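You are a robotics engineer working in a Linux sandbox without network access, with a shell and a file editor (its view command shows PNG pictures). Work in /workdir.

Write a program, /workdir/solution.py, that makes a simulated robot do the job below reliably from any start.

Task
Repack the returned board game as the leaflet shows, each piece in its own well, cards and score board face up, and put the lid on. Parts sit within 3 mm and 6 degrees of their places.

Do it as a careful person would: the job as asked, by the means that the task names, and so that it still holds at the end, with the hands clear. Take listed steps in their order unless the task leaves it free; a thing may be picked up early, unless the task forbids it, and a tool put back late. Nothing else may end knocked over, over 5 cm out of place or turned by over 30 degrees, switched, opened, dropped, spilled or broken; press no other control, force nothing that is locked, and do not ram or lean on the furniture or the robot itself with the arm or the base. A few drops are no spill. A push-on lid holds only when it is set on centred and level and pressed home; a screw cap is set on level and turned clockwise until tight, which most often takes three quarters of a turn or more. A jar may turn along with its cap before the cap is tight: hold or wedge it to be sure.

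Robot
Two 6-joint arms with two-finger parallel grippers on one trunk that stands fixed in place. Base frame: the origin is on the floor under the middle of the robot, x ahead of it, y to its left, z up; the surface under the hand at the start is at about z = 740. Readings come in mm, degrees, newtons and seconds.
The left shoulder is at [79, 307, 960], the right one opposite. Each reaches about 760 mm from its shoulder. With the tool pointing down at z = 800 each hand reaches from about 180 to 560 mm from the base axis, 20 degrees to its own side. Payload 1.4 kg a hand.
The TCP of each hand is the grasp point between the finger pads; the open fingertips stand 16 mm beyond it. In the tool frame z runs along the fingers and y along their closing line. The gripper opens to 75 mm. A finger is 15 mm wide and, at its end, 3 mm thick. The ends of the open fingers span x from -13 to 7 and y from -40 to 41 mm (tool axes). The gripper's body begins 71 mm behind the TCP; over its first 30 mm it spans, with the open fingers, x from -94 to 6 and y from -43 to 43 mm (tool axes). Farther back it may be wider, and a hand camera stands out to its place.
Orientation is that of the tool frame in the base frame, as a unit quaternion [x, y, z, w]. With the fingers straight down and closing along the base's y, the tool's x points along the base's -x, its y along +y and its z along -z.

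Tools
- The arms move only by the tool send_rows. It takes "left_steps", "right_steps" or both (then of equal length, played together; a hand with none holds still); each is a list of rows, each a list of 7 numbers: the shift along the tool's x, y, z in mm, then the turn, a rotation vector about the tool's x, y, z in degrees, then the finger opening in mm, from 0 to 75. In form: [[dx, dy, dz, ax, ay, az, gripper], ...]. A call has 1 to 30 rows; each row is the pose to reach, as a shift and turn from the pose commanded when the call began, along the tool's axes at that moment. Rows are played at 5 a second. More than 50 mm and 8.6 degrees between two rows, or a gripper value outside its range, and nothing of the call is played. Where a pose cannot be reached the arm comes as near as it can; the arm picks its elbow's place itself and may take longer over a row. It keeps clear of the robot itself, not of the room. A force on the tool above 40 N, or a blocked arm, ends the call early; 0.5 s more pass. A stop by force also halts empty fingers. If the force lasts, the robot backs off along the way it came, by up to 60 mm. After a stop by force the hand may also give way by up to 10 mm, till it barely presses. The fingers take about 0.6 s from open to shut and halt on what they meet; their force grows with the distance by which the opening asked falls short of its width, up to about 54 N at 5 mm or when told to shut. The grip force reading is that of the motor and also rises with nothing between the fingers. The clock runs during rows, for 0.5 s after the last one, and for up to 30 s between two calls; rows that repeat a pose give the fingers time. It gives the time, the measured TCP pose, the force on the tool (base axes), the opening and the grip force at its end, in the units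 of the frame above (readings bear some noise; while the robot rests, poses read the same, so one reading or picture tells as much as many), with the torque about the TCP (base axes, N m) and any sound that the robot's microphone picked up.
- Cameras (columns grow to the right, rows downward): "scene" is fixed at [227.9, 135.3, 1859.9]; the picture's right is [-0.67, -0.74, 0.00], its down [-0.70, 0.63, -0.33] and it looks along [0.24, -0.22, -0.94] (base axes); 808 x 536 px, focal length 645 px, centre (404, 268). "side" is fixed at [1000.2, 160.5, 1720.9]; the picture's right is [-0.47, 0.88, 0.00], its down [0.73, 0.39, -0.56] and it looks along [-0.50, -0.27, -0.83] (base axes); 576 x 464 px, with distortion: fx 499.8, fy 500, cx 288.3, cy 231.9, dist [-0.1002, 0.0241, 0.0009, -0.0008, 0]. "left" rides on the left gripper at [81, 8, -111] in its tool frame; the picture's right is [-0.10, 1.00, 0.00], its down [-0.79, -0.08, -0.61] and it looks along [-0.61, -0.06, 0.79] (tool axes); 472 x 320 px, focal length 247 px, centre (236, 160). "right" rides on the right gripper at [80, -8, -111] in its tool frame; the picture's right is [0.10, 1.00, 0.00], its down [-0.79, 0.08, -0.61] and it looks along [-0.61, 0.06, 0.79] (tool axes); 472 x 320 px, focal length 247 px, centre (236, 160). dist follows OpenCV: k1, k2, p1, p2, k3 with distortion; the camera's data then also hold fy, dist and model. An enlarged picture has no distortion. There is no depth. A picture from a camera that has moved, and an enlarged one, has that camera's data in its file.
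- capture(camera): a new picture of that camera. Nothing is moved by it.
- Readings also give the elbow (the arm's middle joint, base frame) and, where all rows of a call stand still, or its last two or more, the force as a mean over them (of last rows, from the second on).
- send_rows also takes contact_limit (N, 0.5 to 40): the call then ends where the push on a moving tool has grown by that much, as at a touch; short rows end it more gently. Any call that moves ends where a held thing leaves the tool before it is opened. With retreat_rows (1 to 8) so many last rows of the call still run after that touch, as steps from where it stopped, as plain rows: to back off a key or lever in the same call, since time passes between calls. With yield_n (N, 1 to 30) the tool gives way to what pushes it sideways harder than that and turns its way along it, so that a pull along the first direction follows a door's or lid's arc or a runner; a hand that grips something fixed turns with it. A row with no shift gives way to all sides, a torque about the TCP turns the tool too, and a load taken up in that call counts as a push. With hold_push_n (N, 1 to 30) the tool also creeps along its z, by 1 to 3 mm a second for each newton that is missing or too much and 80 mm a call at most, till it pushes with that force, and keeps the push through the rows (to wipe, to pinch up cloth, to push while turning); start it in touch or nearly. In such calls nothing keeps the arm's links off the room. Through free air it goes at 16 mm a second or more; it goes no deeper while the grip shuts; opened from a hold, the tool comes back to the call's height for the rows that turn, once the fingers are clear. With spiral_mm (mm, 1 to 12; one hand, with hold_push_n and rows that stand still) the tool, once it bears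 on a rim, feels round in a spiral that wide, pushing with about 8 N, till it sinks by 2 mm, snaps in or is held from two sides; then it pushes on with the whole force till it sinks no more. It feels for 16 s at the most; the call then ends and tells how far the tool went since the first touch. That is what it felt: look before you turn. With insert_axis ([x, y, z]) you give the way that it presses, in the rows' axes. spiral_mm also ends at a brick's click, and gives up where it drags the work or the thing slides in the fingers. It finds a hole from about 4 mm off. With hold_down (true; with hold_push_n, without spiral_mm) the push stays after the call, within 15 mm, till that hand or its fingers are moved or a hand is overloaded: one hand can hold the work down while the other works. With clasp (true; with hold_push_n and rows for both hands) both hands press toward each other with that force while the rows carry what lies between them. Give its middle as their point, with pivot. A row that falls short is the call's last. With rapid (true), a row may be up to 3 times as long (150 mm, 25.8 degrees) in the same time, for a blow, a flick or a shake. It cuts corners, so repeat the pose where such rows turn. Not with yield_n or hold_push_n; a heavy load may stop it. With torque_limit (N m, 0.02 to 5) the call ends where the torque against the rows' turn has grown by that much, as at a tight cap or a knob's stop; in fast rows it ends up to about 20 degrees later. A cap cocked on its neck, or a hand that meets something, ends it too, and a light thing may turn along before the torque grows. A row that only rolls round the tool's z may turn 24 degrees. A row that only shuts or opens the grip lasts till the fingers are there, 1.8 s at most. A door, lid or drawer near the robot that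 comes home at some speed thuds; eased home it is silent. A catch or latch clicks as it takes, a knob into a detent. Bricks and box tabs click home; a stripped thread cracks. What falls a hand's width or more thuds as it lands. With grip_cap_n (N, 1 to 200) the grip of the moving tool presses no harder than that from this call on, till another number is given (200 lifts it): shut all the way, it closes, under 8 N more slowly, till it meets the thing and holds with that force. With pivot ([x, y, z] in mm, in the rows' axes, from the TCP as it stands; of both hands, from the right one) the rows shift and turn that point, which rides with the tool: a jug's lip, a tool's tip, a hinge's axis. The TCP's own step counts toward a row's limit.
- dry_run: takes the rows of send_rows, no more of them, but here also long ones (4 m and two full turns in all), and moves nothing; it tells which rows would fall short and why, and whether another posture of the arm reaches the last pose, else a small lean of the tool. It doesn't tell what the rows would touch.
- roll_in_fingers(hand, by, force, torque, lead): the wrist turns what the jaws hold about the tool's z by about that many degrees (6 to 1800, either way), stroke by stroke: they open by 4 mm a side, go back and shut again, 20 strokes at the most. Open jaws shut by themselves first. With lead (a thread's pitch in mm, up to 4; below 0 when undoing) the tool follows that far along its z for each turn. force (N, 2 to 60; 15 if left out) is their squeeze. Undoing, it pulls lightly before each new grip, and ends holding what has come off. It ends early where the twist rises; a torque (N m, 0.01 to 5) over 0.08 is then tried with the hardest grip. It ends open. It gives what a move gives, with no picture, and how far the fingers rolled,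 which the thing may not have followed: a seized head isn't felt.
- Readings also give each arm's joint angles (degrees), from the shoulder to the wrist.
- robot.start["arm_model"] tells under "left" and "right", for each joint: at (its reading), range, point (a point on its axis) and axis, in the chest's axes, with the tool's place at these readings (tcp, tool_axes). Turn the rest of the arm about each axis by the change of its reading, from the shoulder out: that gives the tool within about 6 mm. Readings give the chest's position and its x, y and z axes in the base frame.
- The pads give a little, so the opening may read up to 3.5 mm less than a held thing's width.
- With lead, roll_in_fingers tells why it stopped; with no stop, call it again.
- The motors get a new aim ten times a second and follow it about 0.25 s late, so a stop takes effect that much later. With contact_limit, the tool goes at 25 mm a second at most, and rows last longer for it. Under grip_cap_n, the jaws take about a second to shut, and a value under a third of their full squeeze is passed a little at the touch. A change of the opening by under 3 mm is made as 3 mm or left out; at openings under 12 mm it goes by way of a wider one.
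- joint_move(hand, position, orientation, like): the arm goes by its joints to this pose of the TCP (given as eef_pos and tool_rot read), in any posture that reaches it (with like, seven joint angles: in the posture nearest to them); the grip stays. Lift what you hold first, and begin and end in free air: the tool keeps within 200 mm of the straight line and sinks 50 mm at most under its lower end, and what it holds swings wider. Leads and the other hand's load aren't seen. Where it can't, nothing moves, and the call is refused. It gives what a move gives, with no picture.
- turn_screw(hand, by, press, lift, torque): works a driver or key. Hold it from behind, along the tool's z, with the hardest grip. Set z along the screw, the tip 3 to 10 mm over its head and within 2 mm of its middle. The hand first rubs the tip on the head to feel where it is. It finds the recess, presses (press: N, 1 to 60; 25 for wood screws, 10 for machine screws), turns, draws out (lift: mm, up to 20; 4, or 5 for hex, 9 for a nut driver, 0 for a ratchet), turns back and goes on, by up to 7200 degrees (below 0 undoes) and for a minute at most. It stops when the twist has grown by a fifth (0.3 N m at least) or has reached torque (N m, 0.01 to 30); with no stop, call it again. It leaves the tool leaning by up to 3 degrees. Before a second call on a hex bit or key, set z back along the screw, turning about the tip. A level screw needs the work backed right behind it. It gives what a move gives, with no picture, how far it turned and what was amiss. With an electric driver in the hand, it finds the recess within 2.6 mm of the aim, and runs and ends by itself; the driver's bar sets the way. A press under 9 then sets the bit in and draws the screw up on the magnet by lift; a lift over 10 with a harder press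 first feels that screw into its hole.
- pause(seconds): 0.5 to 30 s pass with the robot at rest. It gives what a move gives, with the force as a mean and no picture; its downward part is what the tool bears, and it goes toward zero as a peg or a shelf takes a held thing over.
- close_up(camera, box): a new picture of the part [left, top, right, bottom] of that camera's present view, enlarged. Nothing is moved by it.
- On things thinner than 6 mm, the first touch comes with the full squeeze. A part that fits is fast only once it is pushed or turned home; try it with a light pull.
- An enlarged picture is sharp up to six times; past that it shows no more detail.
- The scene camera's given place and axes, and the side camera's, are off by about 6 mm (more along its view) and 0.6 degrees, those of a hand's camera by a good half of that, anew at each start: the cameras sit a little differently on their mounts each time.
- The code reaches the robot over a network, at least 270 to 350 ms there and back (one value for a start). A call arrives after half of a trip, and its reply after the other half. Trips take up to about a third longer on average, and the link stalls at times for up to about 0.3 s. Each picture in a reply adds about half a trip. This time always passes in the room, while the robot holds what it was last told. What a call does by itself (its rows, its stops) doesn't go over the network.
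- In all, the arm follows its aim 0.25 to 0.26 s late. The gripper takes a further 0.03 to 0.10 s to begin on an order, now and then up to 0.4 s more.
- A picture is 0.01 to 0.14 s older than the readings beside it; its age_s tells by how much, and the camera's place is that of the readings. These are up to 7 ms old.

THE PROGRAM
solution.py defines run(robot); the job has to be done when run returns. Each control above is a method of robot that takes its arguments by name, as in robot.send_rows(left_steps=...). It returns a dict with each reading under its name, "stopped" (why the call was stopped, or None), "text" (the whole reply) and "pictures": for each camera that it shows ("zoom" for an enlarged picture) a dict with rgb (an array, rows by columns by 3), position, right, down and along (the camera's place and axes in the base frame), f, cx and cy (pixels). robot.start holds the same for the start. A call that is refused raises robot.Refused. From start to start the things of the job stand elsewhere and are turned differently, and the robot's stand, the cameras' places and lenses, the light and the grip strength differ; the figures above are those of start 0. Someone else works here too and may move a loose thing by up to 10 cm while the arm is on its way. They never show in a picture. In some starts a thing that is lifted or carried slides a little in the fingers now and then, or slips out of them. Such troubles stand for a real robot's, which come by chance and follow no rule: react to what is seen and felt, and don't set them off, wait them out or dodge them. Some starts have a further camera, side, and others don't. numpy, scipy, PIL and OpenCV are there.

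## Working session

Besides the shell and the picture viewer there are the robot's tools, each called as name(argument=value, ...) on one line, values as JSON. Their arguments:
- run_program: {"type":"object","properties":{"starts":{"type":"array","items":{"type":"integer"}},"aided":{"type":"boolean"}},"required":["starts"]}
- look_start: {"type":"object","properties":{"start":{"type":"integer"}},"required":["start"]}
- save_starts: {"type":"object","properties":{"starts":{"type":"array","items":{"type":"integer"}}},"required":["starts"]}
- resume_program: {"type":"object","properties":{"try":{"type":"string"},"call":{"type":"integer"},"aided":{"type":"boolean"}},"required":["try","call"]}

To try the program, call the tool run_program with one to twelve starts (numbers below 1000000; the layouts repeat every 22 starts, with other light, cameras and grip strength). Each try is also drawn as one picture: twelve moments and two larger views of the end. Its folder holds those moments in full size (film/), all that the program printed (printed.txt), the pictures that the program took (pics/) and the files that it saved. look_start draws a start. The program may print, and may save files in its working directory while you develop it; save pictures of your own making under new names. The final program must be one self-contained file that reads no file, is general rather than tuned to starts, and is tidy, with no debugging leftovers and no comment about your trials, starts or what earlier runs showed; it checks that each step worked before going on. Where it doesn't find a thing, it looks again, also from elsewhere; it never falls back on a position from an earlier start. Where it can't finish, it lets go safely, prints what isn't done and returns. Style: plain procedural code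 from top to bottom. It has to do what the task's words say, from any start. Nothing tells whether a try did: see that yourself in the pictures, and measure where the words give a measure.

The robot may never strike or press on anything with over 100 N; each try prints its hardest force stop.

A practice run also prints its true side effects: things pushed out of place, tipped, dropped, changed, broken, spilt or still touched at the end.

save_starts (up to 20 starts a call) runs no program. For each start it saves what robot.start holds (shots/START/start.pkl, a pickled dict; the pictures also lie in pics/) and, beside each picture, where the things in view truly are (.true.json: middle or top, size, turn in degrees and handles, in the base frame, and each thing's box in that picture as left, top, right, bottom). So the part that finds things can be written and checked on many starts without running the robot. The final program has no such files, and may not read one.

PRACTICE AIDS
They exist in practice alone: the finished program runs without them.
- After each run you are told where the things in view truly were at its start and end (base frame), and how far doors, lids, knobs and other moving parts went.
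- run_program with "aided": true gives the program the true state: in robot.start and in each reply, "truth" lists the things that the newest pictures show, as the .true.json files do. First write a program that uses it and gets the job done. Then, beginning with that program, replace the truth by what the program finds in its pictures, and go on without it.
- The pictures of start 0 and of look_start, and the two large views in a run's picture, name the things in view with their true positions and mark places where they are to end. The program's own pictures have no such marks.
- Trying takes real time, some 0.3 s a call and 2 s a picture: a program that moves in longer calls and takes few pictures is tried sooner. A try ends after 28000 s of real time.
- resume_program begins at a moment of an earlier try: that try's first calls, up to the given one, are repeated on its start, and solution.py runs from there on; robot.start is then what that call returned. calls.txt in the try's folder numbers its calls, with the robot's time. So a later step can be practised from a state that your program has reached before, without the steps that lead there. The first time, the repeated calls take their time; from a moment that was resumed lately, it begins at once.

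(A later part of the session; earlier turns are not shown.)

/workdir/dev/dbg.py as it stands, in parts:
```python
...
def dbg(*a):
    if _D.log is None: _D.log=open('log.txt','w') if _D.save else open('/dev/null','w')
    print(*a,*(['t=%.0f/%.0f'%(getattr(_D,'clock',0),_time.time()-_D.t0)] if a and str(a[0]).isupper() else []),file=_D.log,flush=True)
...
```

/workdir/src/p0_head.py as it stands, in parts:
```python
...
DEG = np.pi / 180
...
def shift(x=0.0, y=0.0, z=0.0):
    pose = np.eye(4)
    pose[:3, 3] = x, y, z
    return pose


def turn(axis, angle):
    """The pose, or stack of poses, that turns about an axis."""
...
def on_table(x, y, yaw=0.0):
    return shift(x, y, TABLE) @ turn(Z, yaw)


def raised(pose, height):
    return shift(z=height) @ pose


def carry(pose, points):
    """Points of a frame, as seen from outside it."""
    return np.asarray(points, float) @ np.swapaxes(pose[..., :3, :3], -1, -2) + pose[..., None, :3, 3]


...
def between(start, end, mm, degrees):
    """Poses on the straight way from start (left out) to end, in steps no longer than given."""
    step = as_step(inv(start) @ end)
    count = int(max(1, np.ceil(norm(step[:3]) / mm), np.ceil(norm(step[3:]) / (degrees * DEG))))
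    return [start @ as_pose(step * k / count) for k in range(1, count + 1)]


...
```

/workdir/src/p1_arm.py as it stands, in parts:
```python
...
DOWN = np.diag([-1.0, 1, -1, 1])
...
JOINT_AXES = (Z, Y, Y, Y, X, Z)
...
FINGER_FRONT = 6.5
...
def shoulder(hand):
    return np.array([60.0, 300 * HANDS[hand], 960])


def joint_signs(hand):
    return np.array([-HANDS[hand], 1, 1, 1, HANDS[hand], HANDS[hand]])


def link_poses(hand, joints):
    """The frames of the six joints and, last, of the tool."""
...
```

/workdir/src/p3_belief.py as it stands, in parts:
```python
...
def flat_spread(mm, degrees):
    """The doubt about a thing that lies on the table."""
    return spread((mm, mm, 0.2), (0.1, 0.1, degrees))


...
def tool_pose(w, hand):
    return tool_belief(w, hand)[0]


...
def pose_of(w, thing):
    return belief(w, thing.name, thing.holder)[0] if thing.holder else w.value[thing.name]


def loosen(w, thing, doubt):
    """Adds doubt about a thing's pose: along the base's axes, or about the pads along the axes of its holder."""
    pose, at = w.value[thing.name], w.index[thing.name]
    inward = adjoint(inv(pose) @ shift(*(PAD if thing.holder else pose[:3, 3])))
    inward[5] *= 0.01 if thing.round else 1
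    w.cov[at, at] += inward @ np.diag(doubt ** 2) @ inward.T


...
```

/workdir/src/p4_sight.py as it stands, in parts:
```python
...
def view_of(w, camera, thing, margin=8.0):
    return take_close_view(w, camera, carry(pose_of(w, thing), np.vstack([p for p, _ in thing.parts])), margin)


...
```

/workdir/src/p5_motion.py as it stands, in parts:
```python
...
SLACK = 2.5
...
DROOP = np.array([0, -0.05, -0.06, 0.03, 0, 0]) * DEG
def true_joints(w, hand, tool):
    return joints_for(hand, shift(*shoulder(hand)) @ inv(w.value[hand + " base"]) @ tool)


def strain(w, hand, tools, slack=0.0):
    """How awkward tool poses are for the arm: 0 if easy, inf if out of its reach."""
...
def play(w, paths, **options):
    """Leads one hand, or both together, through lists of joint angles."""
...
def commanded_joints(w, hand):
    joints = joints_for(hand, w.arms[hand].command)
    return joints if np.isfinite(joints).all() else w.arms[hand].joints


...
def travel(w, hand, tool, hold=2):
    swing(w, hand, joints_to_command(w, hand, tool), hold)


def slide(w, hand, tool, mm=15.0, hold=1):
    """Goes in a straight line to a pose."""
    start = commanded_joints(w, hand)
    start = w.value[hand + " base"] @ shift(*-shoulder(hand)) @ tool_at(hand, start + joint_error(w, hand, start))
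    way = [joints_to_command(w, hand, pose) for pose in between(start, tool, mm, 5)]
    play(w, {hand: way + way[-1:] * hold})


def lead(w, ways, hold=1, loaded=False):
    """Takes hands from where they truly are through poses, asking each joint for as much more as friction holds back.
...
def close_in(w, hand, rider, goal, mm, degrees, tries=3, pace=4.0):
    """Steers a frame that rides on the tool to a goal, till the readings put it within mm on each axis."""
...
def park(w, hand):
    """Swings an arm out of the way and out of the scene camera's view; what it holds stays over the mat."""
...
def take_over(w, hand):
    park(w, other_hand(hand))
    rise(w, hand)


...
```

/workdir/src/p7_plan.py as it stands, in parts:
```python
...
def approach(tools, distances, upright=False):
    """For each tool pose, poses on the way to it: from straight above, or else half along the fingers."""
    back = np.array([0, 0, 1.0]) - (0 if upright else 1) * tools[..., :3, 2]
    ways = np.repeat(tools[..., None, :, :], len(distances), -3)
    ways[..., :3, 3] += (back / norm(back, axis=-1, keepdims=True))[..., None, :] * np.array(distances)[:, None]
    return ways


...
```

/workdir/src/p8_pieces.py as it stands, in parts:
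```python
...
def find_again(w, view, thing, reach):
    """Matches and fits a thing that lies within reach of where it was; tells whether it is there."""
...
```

View /workdir/v/a.png

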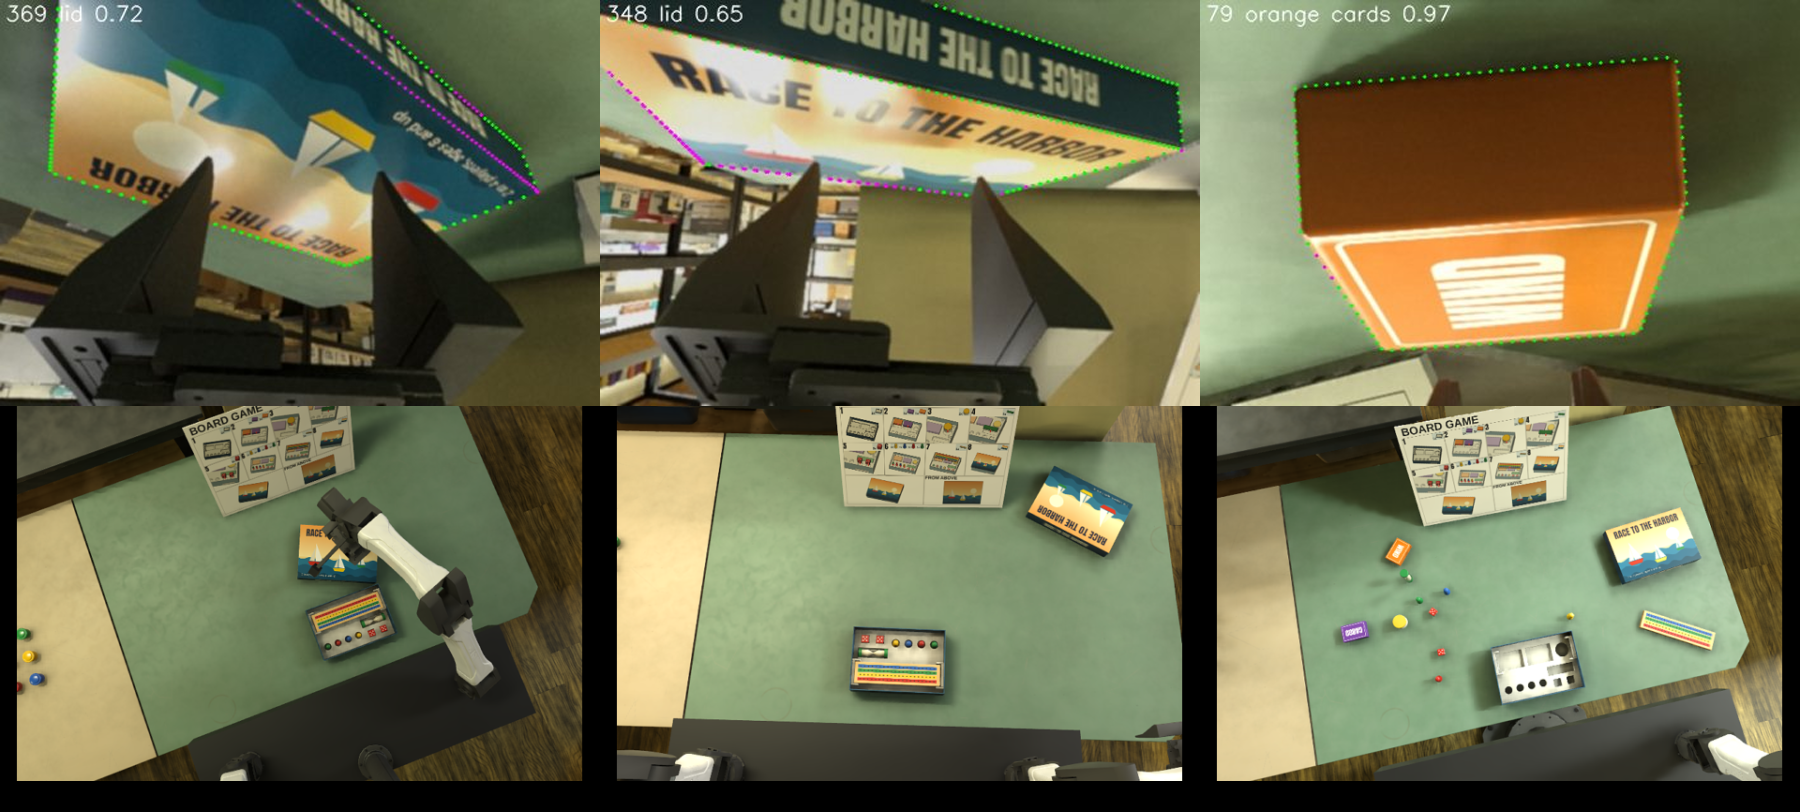

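```bash
cd /workdir && python - <<'E'
import glob,re
for f in sorted(glob.glob('runs/0*/log.txt')):
    L=open(f).read().split('\n'); seen=set()
    for i,l in enumerate(L):
        if l.startswith('PULL'):
            out=[x for x in L[i+1:i+12] if ('fit' in x and 'scene' in x and l.split()[1] in x) or x.startswith('TROUBLE')][:1]
            key=re.sub(r'[\d.]+ *\]|t=.*|\[ *[\d.]+','',l)[:12]+l.split(' t=')[0].split()[-1]
            if key in seen: continue
            seen.add(key)
            print(f[5:-8],re.sub(r'\.\d+','',l.split(' t=')[0])[5:],'|',re.sub(r'.*share','',out[0])[:70] if out else '')
E
```

```text
028_start0 1 right 50 [ 490. -140.] 10 | 
028_start0 1 left 50 [490. 140.] 35 | TROUBLE the lid is not where it was t=1080/432
031_start1 1 right 50 [ 490. -140.] 35 | 
031_start3 0 right 50 [ 490. -140.] 20 |  0.92 step [0.42 0.86 0.75] [0.13 0.06 0.11] chi 2.0 
032_start4 lid right 50 [ 587 -381] [ 490. -100.] 22 |  0.87 step [-5.95  8.72  1.05] [-0.07  0.02  0.6 ] chi 1.3 
033_start13 lid right 50 [ 584 -360] [ 490. -100.] 22 |  0.82 step [-2.66  6.58  0.89] [-0.25 -0.18  0.46] chi 1.9 
033_start2 lid right 50 [ 575 -255] [ 490. -100.] 22 |  0.84 step [-4.35  5.59  0.85] [-0.1  -0.03  2.05] chi 1.0 
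035_start12 lid right 50 [ 583 -285] [ 490. -100.] 22 |  0.86 step [-5.76  6.18  1.4 ] [-0.11  0.03 -0.83] chi 1.3 
035_start14 lid right 50 [ 559  -162] [ 490. -100.] 22 |  0.82 step [0.75 4.03 1.07] [-0.25  0.08  3.7 ] chi 1.4 
035_start15 lid right 50 [ 601 -312] [ 490. -100.] 22 |  0.78 step [-5.04  3.28  0.83] [-0.08  0.05  0.36] chi 1.0 
035_start16 second die left 50 [759 174] [671 190] 58 | TROUBLE a way leads out of reach t=572/336
035_start5 lid right 50 [ 580 -271] [ 490. -100.] 22 |  0.82 step [-3.98  8.21  0.57] [-0.22 -0.2  -1.72] chi 1.5 
036_start14 lid right 50 [ 559  -162] [ 490. -100.] 22 |  0.82 step [2.19 1.94 0.3 ] [-0.25 -0.01  3.77] chi 1.6 
037_start17 score board right 50 [ 609 -210] [ 520 -225] 22 |  0.94 step [-3.95 -1.46 -0.18] [ 0.1   0.04 -0.1 ] chi 0.5 
037_start17 lid right 50 [ 591 -394] [ 490. -100.] 22 |  0.05 step [-17.84 -21.7   -0.14] [  0.01   0.01 -11.63] chi 1.8 REJEC
037_start17 lid right 50 [ 503 -119] [ 490. -100.] 10 |  0.08 step [ 6.19 -5.11 -0.07] [ 0.01  0.01 -3.85] chi 0.7 REJECT
037_start19 lid right 50 [ 646 -454] [ 490. -100.] 34 |  0.91 step [-7.3   3.9   0.51] [ 0.08 -0.04 -0.45] chi 1.0 
037_start20 lid right 50 [ 605 -480] [ 490. -100.] 22 |  0.85 step [-3.97  0.28  0.39] [ 0.1  -0.01  1.17] chi 0.9 
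037_start21 orange cards left 50 [709 306] [650 374 ] 51 |  0.40 step [ 39.82 -49.97  -0.03] [-0.04  0.06  0.46] chi 1.1 REJECT
037_start22 lid right 50 [ 542 -436] [ 490. -100.] 22 |  0.82 step [-5.32  6.47  0.25] [-0.09  0.04  1.83] chi 0.9 
037_start28 lid right 50 [ 711 -500] [ 490. -100.] 44 |  0.00 step [0. 0. 0.] [-0. -0. -0.] chi 0.0 REJECT
037_start28 lid right 50 [ 717 -506] [ 490. -100.] 51 |  0.00 step [0. 0. 0.] [ 0. -0. -0.] chi 0.0 REJECT
```

```bash
cd /workdir && cat dev/build.py; cat > dev/exp_pull.py <<'E'
def next_step(w):
    t=w.lid; hand='right'
    take_over(w,hand); w.arms[hand].opening=40
    for tilt,reach,push in ((55,30,14),(44,30,8),(44,30,22),(39,55,14),(34,60,14),(55,30,14),(44,30,14)):
        P=pose_of(w,t); away=P[:2,3]-shoulder(hand)[:2]; yaw=np.arctan2(away[1],away[0])
        tool=on_table(*P[:2,3],yaw)@shift(-reach,0,32)@turn(Y,-tilt*DEG)@DOWN@shift(-FINGER_FRONT,0,-16)
        if not np.isfinite(strain(w,hand,tool,SLACK)): dbg('EXP',tilt,'out of reach'); continue
        travel(w,hand,raised(tool,40))
        close_in(w,hand,np.eye(4),raised(tool,3),2,2,pace=8)
        t0=tool_pose(w,hand); lead(w,{hand:between(t0,raised(tool,-push),2,2)},4)
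        F=[w.arms[hand].force.copy()]; zs=[(tool_pose(w,hand)-tool)[:3,3]]
        d=np.r_[-away/norm(away),0]
        for k in range(2):
            t0=tool_pose(w,hand); lead(w,{hand:between(t0,shift(*d*10)@t0,2,2)},4,True)
            F.append(w.arms[hand].force.copy()); zs.append((tool_pose(w,hand)-tool)[:3,3])
        slide(w,hand,approach(tool_pose(w,hand),[60])[0],10); park(w,hand)
        loosen(w,t,flat_spread(10,4)); ok=find_again(w,view_of(w,'scene',t,50),t,45)
        dbg('EXP',tilt,reach,push,'moved',(pose_of(w,t)-P)[:2,3],ok,'F',*F,'tool',*zs)
    w.lid.packed=True
E
python dev/build.py dev/exp_pull.py 37_28:613
```

```text
import sys,glob,re
final='final' in sys.argv
src=''.join(open(f).read() for f in sorted(glob.glob('/workdir/src/p*.py')))
if final: src=''.join(l for l in src.splitlines(True) if '#DBG' not in l)
else: src+='\n\n'+open('/workdir/dev/dbg.py').read()
src=src.rstrip()+'\n'
for a in sys.argv[1:]:
    if a.endswith('.py'): src+='\n\n'+open(a).read()
for a in sys.argv[1:]:
    if re.fullmatch(r'\d+(_\d+)?:\d+',a):
        r,n=a.split(':'); n=int(n); r,_,s=r.partition('_'); d=glob.glob('/workdir/runs/%03d_start%s'%(int(r),s or '*'))[0]; src+='_D.resume=(%r,%d)\n'%(d,n); print(d)
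open('/workdir/solution.py','w').write(src)
print(len(src.splitlines()),'lines')
/workdir/runs/037_start28
2525 lines
```

resume_program(try="037_start28", call=613)

```text
start 28: the program ran to its end; ended at 1274 s after 92 calls; force stops 0; side effects: none; picture: runs/038_start28/film.png
truly, at the start (base frame, mm): blue game box middle [372.0, -287.0, 764.0], turned -81.0 degrees; game pawn middle [362.0, -112.0, 756.0], turned -17.0 degrees; game pawn middle [521.0, 123.0, 756.0], turned 120.0 degrees; game pawn middle [503.0, 59.0, 756.0], turned -139.0 degrees; game pawn middle [691.0, 314.0, 756.0], turned 8.0 degrees; game die middle [452.0, 58.0, 749.0], turned 158.0 degrees; game die middle [414.0, 156.0, 749.0], turned 163.0 degrees; sand timer middle [279.0, 95.0, 775.0], turned 60.0 degrees; token tub middle [653.0, -84.0, 753.0], turned 166.0 degrees; card pack middle [540.0, -44.0, 749.0], turned 20.0 degrees; card pack middle [662.0, 228.0, 749.0], turned 80.0 degrees; score board middle [473.0, -489.0, 746.0], turned 175.0 degrees; picture lid middle [716.0, -501.0, 756.0], turned 61.0 degrees
truly, at the end (base frame, mm): blue game box middle [313.0, -43.0, 764.0], turned 89.0 degrees; game pawn middle [354.0, -129.0, 761.0], turned -90.0 degrees; game pawn middle [356.0, -97.0, 761.0], turned -137.0 degrees; game pawn middle [355.0, -66.0, 761.0], turned -170.0 degrees; game pawn middle [356.0, -36.0, 761.0], turned -97.0 degrees; game die middle [363.0, 3.0, 762.0], turned 178.0 degrees; game die middle [363.0, 39.0, 762.0], turned -91.0 degrees; sand timer middle [331.0, 18.0, 761.0], turned 180.0 degrees; token tub middle [281.0, 34.0, 759.0], turned -166.0 degrees; card pack middle [280.0, -107.0, 763.0], turned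 89.0 degrees; card pack middle [282.0, -29.0, 763.0], turned -90.0 degrees; score board middle [280.0, -41.0, 778.0], turned 89.0 degrees; picture lid middle [747.0, -517.0, 756.0], turned 63.0 degrees
Trouble: a pose is out of the right hand's reach.
The game is packed and its lid is on.
```

```bash
cd /workdir && grep EXP runs/038_start28/log.txt
```

```text
EXP 55 30 14 moved [-0.16 -1.31] True F [-4.9  1.9  6.7] [ 7.6 -2.8  0.9] [ 6.9 -1.3 -0.8] tool [ 9.38 -4.28 -0.51] [ 0.5  -1.   -1.06] [-9.23  2.03 -1.15] t=1053/364
EXP 44 30 8 moved [ 6.83 -3.99] True F [ 2.7 -0.7  4.6] [10.3 -2.   0. ] [ 9.1 -3.3  0.9] tool [ 7.79 -3.11  0.07] [-1.87 -0.43 -0.63] [-10.77   2.55  -0.83] t=1080/375
EXP 44 30 22 moved [ 7.64 -3.47] True F [-6.9  1.8  7.4] [ 8.9 -2.4  4.2] [ 7.6 -3.4  3.3] tool [17.11 -5.51 -2.63] [ 8.23 -2.72 -3.12] [-1.74  0.44 -2.87] t=1108/386
EXP 39 55 14 moved [-0.77 -0.74] True F [-3.3  1.5 10.8] [10.9 -3.5  0.9] [ 3.4 -0.6  0.5] tool [ 8.47 -3.1  -1.84] [ 5.3  -2.51 -1.5 ] [-3.85  0.36 -1.79] t=1135/396
EXP 55 30 14 moved [-0.09  0.05] True F [ 1.5 -0.9  5.7] [ 8.4 -3.1 -0.2] [ 7.7 -2.7  0.7] tool [10.15 -3.79 -0.82] [ 0.12 -1.08 -1.39] [-8.84  1.8  -1.18] t=1163/408
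EXP 44 30 8 moved [ 6.76 -3.62] True F [ 5.2 -1.1  5.1] [10.9 -2.6  0.1] [11.  -3.2  0.7] tool [ 5.37 -2.09 -1.53] [-2.4  -0.42 -0.71] [-11.42   2.61  -0.93] t=1189/420
EXP 44 30 22 moved [ 6.66 -2.55] True F [ 7.9 -1.9  6.1] [-4.1  2.5  5.1] [ 9.2 -3.   4. ] tool [19.8  -6.97 -2.16] [ 7.02 -3.42 -3.5 ] [-2.18 -0.46 -3.07] t=1218/432
EXP 39 55 14 moved [ 2.36 -1.34] True F [ 8.2 -2.9  6. ] [10.4 -2.9  1.1] [11.6 -2.7  1.2] tool [ 8.19 -3.51 -2.73] [ 4.47 -1.97 -1.76] [-3.8   0.69 -1.68] t=1245/443
EXP 34 out of reach t=1245/443
EXP 55 30 14 moved [ 0.23 -0.09] True F [-0.2 -0.6  6.9] [ 8.2 -2.7 -1.2] [ 8.9 -2.3  0.4] tool [ 8.73 -3.21 -0.73] [ 0.38 -0.25 -1.36] [-9.64  2.96 -1.12] t=1272/454
EXP 44 out of reach t=1272/454
```

```bash
cd /workdir && cat > dev/exp_pull.py <<'E'
STIFF=np.array([300,400,300,12,12,12.])
def torques(hand,joints,point,force,moment=np.zeros(3)):
    poses=link_poses(hand,joints); p=carry(poses[-1],[point])[0]
    return np.array([P[:3,a]@(np.cross((p-P[:3,3])/1000,force)+moment) for P,a in zip(poses,JOINT_AXES)])*joint_signs(hand)
_nr=note_reply
def note_reply(w,reply):
    _nr(w,reply); w.M=np.array(reply['right_moment'])
def next_step(w):
    t=w.lid; hand='right'; arm=w.arms[hand]
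    take_over(w,hand); w.arms[hand].opening=40
    tip=(FINGER_FRONT,0,16)
    for tilt,reach,N,mu in ((55,30,6,.5),(55,30,10,.5),(44,30,6,.5),(44,30,10,.7),(58,30,10,.7)):
        P=pose_of(w,t); away=P[:2,3]-shoulder(hand)[:2]; yaw=np.arctan2(away[1],away[0])
        tool=on_table(*P[:2,3],yaw)@shift(-reach,0,32)@turn(Y,-tilt*DEG)@DOWN@shift(-FINGER_FRONT,0,-16)
        if not np.isfinite(strain(w,hand,tool,SLACK)): dbg('EXP',tilt,'out of reach'); continue
        travel(w,hand,raised(tool,40))
        close_in(w,hand,np.eye(4),raised(tool,3),2,2,pace=8)
        d=np.r_[-away/norm(away),0]
        base=arm.joints+DROOP-true_joints(w,hand,tool_pose(w,hand)); out=[]
        def cmd(s,n,f):
            q=true_joints(w,hand,shift(*d*s)@tool)+base
            return q+torques(hand,q,tip,np.array([0,0,-n])+d*f)/STIFF
        for path in ([cmd(0,N*k/5,0) for k in range(6)],[cmd(k*2,N,mu*N*min(1,k/3)) for k in range(1,8)],[cmd(14+k*2,N,mu*N) for k in range(1,8)]):
            play(w,{hand:path+path[-1:]*3})
            out+=[arm.force.copy(),(tool_pose(w,hand)@shift(*tip)-tool@shift(*tip))[:3,3],'|']
            dbg('TAU',-torques(hand,arm.joints,(0,0,0),arm.force,w.M),(commanded_joints(w,hand)-arm.joints)/DEG)
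        lead(w,{hand:between(tool_pose(w,hand),raised(tool_pose(w,hand),15),4,2)})
        slide(w,hand,approach(tool_pose(w,hand),[60])[0],10); park(w,hand)
        loosen(w,t,flat_spread(10,4)); ok=find_again(w,view_of(w,'scene',t,50),t,45)
        dbg('EXP',tilt,reach,N,mu,'moved',(pose_of(w,t)-P)[:2,3],ok,*out)
    w.lid.packed=True
E
python dev/build.py dev/exp_pull.py 37_28:613
```

```text
/workdir/runs/037_start28
2537 lines
```

resume_program(try="037_start28", call=613)

```text
start 28: the program ran to its end; ended at 1395 s after 144 calls; force stops 0; side effects: none; picture: runs/039_start28/film.png
truly, at the start (base frame, mm): blue game box middle [372.0, -287.0, 764.0], turned -81.0 degrees; game pawn middle [362.0, -112.0, 756.0], turned -17.0 degrees; game pawn middle [521.0, 123.0, 756.0], turned 120.0 degrees; game pawn middle [503.0, 59.0, 756.0], turned -139.0 degrees; game pawn middle [691.0, 314.0, 756.0], turned 8.0 degrees; game die middle [452.0, 58.0, 749.0], turned 158.0 degrees; game die middle [414.0, 156.0, 749.0], turned 163.0 degrees; sand timer middle [279.0, 95.0, 775.0], turned 60.0 degrees; token tub middle [653.0, -84.0, 753.0], turned 166.0 degrees; card pack middle [540.0, -44.0, 749.0], turned 20.0 degrees; card pack middle [662.0, 228.0, 749.0], turned 80.0 degrees; score board middle [473.0, -489.0, 746.0], turned 175.0 degrees; picture lid middle [716.0, -501.0, 756.0], turned 61.0 degrees
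truly, at the end (base frame, mm): blue game box middle [313.0, -43.0, 764.0], turned 89.0 degrees; game pawn middle [354.0, -129.0, 761.0], turned -90.0 degrees; game pawn middle [356.0, -97.0, 761.0], turned -137.0 degrees; game pawn middle [355.0, -66.0, 761.0], turned -170.0 degrees; game pawn middle [356.0, -36.0, 761.0], turned -97.0 degrees; game die middle [363.0, 3.0, 762.0], turned 178.0 degrees; game die middle [363.0, 39.0, 762.0], turned -91.0 degrees; sand timer middle [331.0, 18.0, 761.0], turned 180.0 degrees; card pack middle [280.0, -107.0, 763.0], turned 89.0 degrees; card pack middle [282.0, -29.0, 763.0], turned -90.0 degrees; score board middle [280.0, -41.0, 778.0], turned 89.0 degrees; picture lid middle [716.0, -501.0, 756.0], turned 61.0 degrees
Trouble: a move was refused: row 1 steps farther than a row can; nothing moved.
Trouble: a move was refused: row 1 steps farther than a row can; nothing moved.
Trouble: a move was refused: row 1 steps farther than a row can; nothing moved.
Trouble: a move was refused: row 1 steps farther than a row can; nothing moved.
Trouble: a move was refused: row 1 steps farther than a row can; nothing moved.
Trouble: a move was refused: row 1 steps farther than a row can; nothing moved.
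Trouble: a move was refused: row 1 steps farther than a row can; nothing moved.
Not done: lid.
```

```bash
cd /workdir && grep "EXP\|TAU\|TROU" runs/039_start28/log.txt | sed 's/  */ /g; s/t=.*//'
```

```text
TAU [ 0.38 3.05 0.93 0.29 -0.19 0.1 ] [ 0.1 0.64 0.26 4.96 -0.04 0.37] 
TAU [-0.43 5.31 4.55 2.24 0.13 0.02] [ 0.07 0.67 0.4 7.17 -0.01 0.4 ] 
TAU [ 0. 4.44 3.64 1.76 -0.03 0.02] [ 0.05 0.58 0.59 7.06 -0.03 0.39] 
EXP 55 30 6 0.5 moved [-0.19 -1.3 ] True [-5.2 1. 6.2] [-1.83 -0.69 -0.38] | [ 5.6 -1.1 7.2] [-17.17 4.15 -4.26] | [ 3.6 -1.1 6.5] [-29.93 8.21 -3.88] | 
TAU [ 0.05 5.62 3.74 1.77 -0.06 0.04] [ 0.06 0.88 0.5 8.32 -0.03 0.03] 
TAU [ 0.49 8.77 6.14 2.85 -0.2 0.09] [ 0.01 1.1 1.13 10.57 -0.04 0. ] 
TAU [-0.09 8.32 6.01 2.87 0. 0.06] [ 0.03 1.22 0.59 11.23 0.06 0.09] 
TROUBLE a move was refused: row 1 steps farther than a row can; nothing moved 
TAU [ 0.09 4.27 3.52 1.71 -0.03 0.04] [-0.01 0.55 0.22 5.31 -0.02 0.01] 
TAU [ 0.08 5.07 4.24 2.09 -0.01 0.03] [ 0. 0.76 -0.01 7.86 0.06 0.05] 
TAU [ 0.13 4.74 4.16 2.06 -0.02 0.04] [-0.02 0.55 0.49 7.31 0.01 0.06] 
EXP 55 30 6 0.5 moved [-0.31 0.21] True [ 4. -1.4 5.8] [-0.92 0.28 -0.59] | [ 4.6 -1.6 7. ] [-16.68 5.19 -3.94] | [ 4.9 -1.8 6.5] [-29.54 9.19 -4.08] | 
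TAU [-0.82 6.74 5.43 2.64 0.23 -0.01] [-0.02 0.87 0.48 8.35 -0.11 0.03] 
TAU [ 0.5 8.37 6.11 2.9 -0.19 0.09] [ 0.08 1.28 0.63 11.08 0.14 0.02] 
TAU [ 0.22 8.23 5.86 2.77 -0.1 0.06] [ 0.02 1.14 0.91 10.82 0.07 -0.01] 
TROUBLE a move was refused: row 1 steps farther than a row can; nothing moved 
TAU [ 0.53 3.74 2.46 1.13 -0.14 0.1 ] [-0.04 0.62 0.37 4.75 0.04 -0.06] 
TAU [-0.45 4.45 3.76 1.85 0.13 0. ] [0.03 0.52 0.6 7.22 0.05 0.05] 
TAU [ 0.29 5.08 4.29 2.11 -0.07 0.03] [-0.01 0.56 0.45 7.32 0.17 0.08] 
EXP 55 30 6 0.5 moved [-0.16 0.19] True [ 0.2 -1. 5.9] [-1.44 0.96 -0.49] | [ 4.5 -0.7 6.1] [-15.98 5. -4.27] | [ 4.5 -1.9 7.2] [-29.49 9.69 -4.16] | 
TAU [-0.7 5.36 3.35 1.56 0.16 0.02] [-0.06 0.95 0.27 8.49 -0.11 0.04] 
TAU [-0.59 8.4 6.09 2.86 0.1 0.03] [ 0.08 1.34 0.49 11.19 0.17 0.05] 
TAU [-0.47 8.43 6.02 2.85 0.05 0. ] [ 0.13 1.11 0.72 11.33 0.12 0.12] 
TROUBLE a move was refused: row 1 steps farther than a row can; nothing moved 
TAU [-0.57 2.94 0.99 0.36 0.07 0.03] [-0.01 0.55 0.32 5.03 -0.08 -0.14] 
TAU [ 0.46 5.64 4.58 2.23 -0.14 0.02] [ 0.02 0.65 0.52 7. -0.03 -0.07] 
TAU [-0.06 4.58 3.9 1.9 0.01 0.06] [-0.03 0.55 0.79 6.72 -0.09 -0.09] 
EXP 55 30 6 0.5 moved [-0.12 0.12] True [-4.2 2.2 5.8] [-1.11 0.63 -0.71] | [ 4.4 -2.1 8. ] [-16.66 5.33 -4.06] | [ 4.4 -1.3 6.5] [-29.52 9.4 -3.79] | 
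TAU [-0.55 6.34 4.98 2.42 0.14 -0.03] [-0.05 0.84 0.7 8.08 -0.15 0.01] 
TAU [ 0.24 8.71 6.09 2.87 -0.09 0.06] [ 0.01 1.28 0.85 10.84 0.11 0.07] 
TAU [-0.19 8.8 6.24 2.97 0.06 -0. ] [-0. 1.06 1.02 10.99 0.01 0.11] 
TROUBLE a move was refused: row 1 steps farther than a row can; nothing moved 
TAU [ 0.02 3.99 3.11 1.52 -0.03 0.04] [ 0.02 0.57 0.36 4.96 0.15 -0.02] 
TAU [-0.18 4.57 3.99 1.97 0.05 0.01] [0.06 0.67 0.28 7.48 0.29 0.13] 
TAU [-0.29 4.77 4.13 2.01 0.1 0. ] [0.02 0.62 0.47 7.17 0.25 0.12] 
EXP 55 30 6 0.5 moved [-0.06 0.07] True [ 2.8 -0.9 5.6] [-1. 0.71 -0.39] | [ 5.1 -1.3 6.1] [-16.35 5.47 -4.03] | [ 5. -1.1 6.7] [-29.6 9.73 -3.76] | 
TAU [-0.32 5.83 4.03 1.9 0.04 0.02] [ 0.02 0.85 0.45 8.41 -0.14 0.06] 
TAU [-0.02 8.53 5.53 2.58 -0.05 0.04] [ 0.1 1.14 1.04 10.62 0.21 0.1 ] 
TAU [ 0.15 8.55 5.94 2.81 -0.09 0.14] [ 0.04 1.23 0.73 10.92 0.09 0.12] 
TROUBLE a move was refused: row 1 steps farther than a row can; nothing moved 
TAU [0.03 3.9 3.6 1.79 0.02 0.02] [0.01 0.6 0.19 5.28 0.02 0.05] 
TAU [-0.17 4.91 4.14 2.01 0.13 -0.02] [-0.04 0.53 0.77 6.87 0.1 0.04] 
TAU [0.1 5.03 3.99 1.93 0. 0.03] [0.02 0.55 0.7 6.91 0.14 0.07] 
EXP 55 30 6 0.5 moved [0.02 0.07] True [ 5.6 -1.8 4.8] [-0.85 0.56 -0.3 ] | [ 4.8 -1.3 6.8] [-15.86 5.8 -4.06] | [ 3.4 -1.3 7.5] [-29.26 9.9 -3.77] | 
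TAU [ 0.55 5.68 4.14 2.02 -0.17 0.07] [-0.02 0.8 0.59 8.3 -0.12 0. ] 
TAU [ 0.08 9.24 6.61 3.14 -0.04 0.04] [-0.07 1.19 0.71 11.16 -0.11 -0.05] 
TAU [ 0.14 8.15 5.71 2.7 -0.05 0.06] [-0.05 1.16 0.74 11.13 -0.1 -0.04] 
TROUBLE a move was refused: row 1 steps farther than a row can; nothing moved 
TAU [ 0.49 3.77 1.14 0.35 -0.2 0.07] [ 0.06 0.59 0.53 4.61 0.07 -0. ] 
TAU [ 0.56 5.19 4.23 2.08 -0.09 0.07] [-0.04 0.57 0.58 7.29 0.1 0.05] 
TAU [ 0.46 5.11 4.39 2.14 -0.11 0.05] [-0.02 0.58 0.7 6.99 0.11 0.08] 
EXP 55 30 6 0.5 moved [-0.08 0.06] True [-6.5 1.2 7.7] [-1.85 0.31 -0.81] | [ 4. -2.3 7.3] [-16.22 5.45 -4.45] | [ 4.8 -2.3 7.2] [-29.65 9.62 -3.97] | 
TAU [ 0.57 5.82 3.61 1.66 -0.18 0.05] [-0.08 0.94 0.46 8.04 -0.14 0.05] 
TAU [-0.2 8.79 6.21 2.91 0. 0.02] [ 0.08 1.28 0.61 11.1 0.18 0.05] 
TAU [ 0.32 8.11 5.78 2.74 -0.12 0.09] [-0.02 1.06 0.83 11.24 -0.05 -0.07] 
TROUBLE a move was refused: row 1 steps farther than a row can; nothing moved 
```

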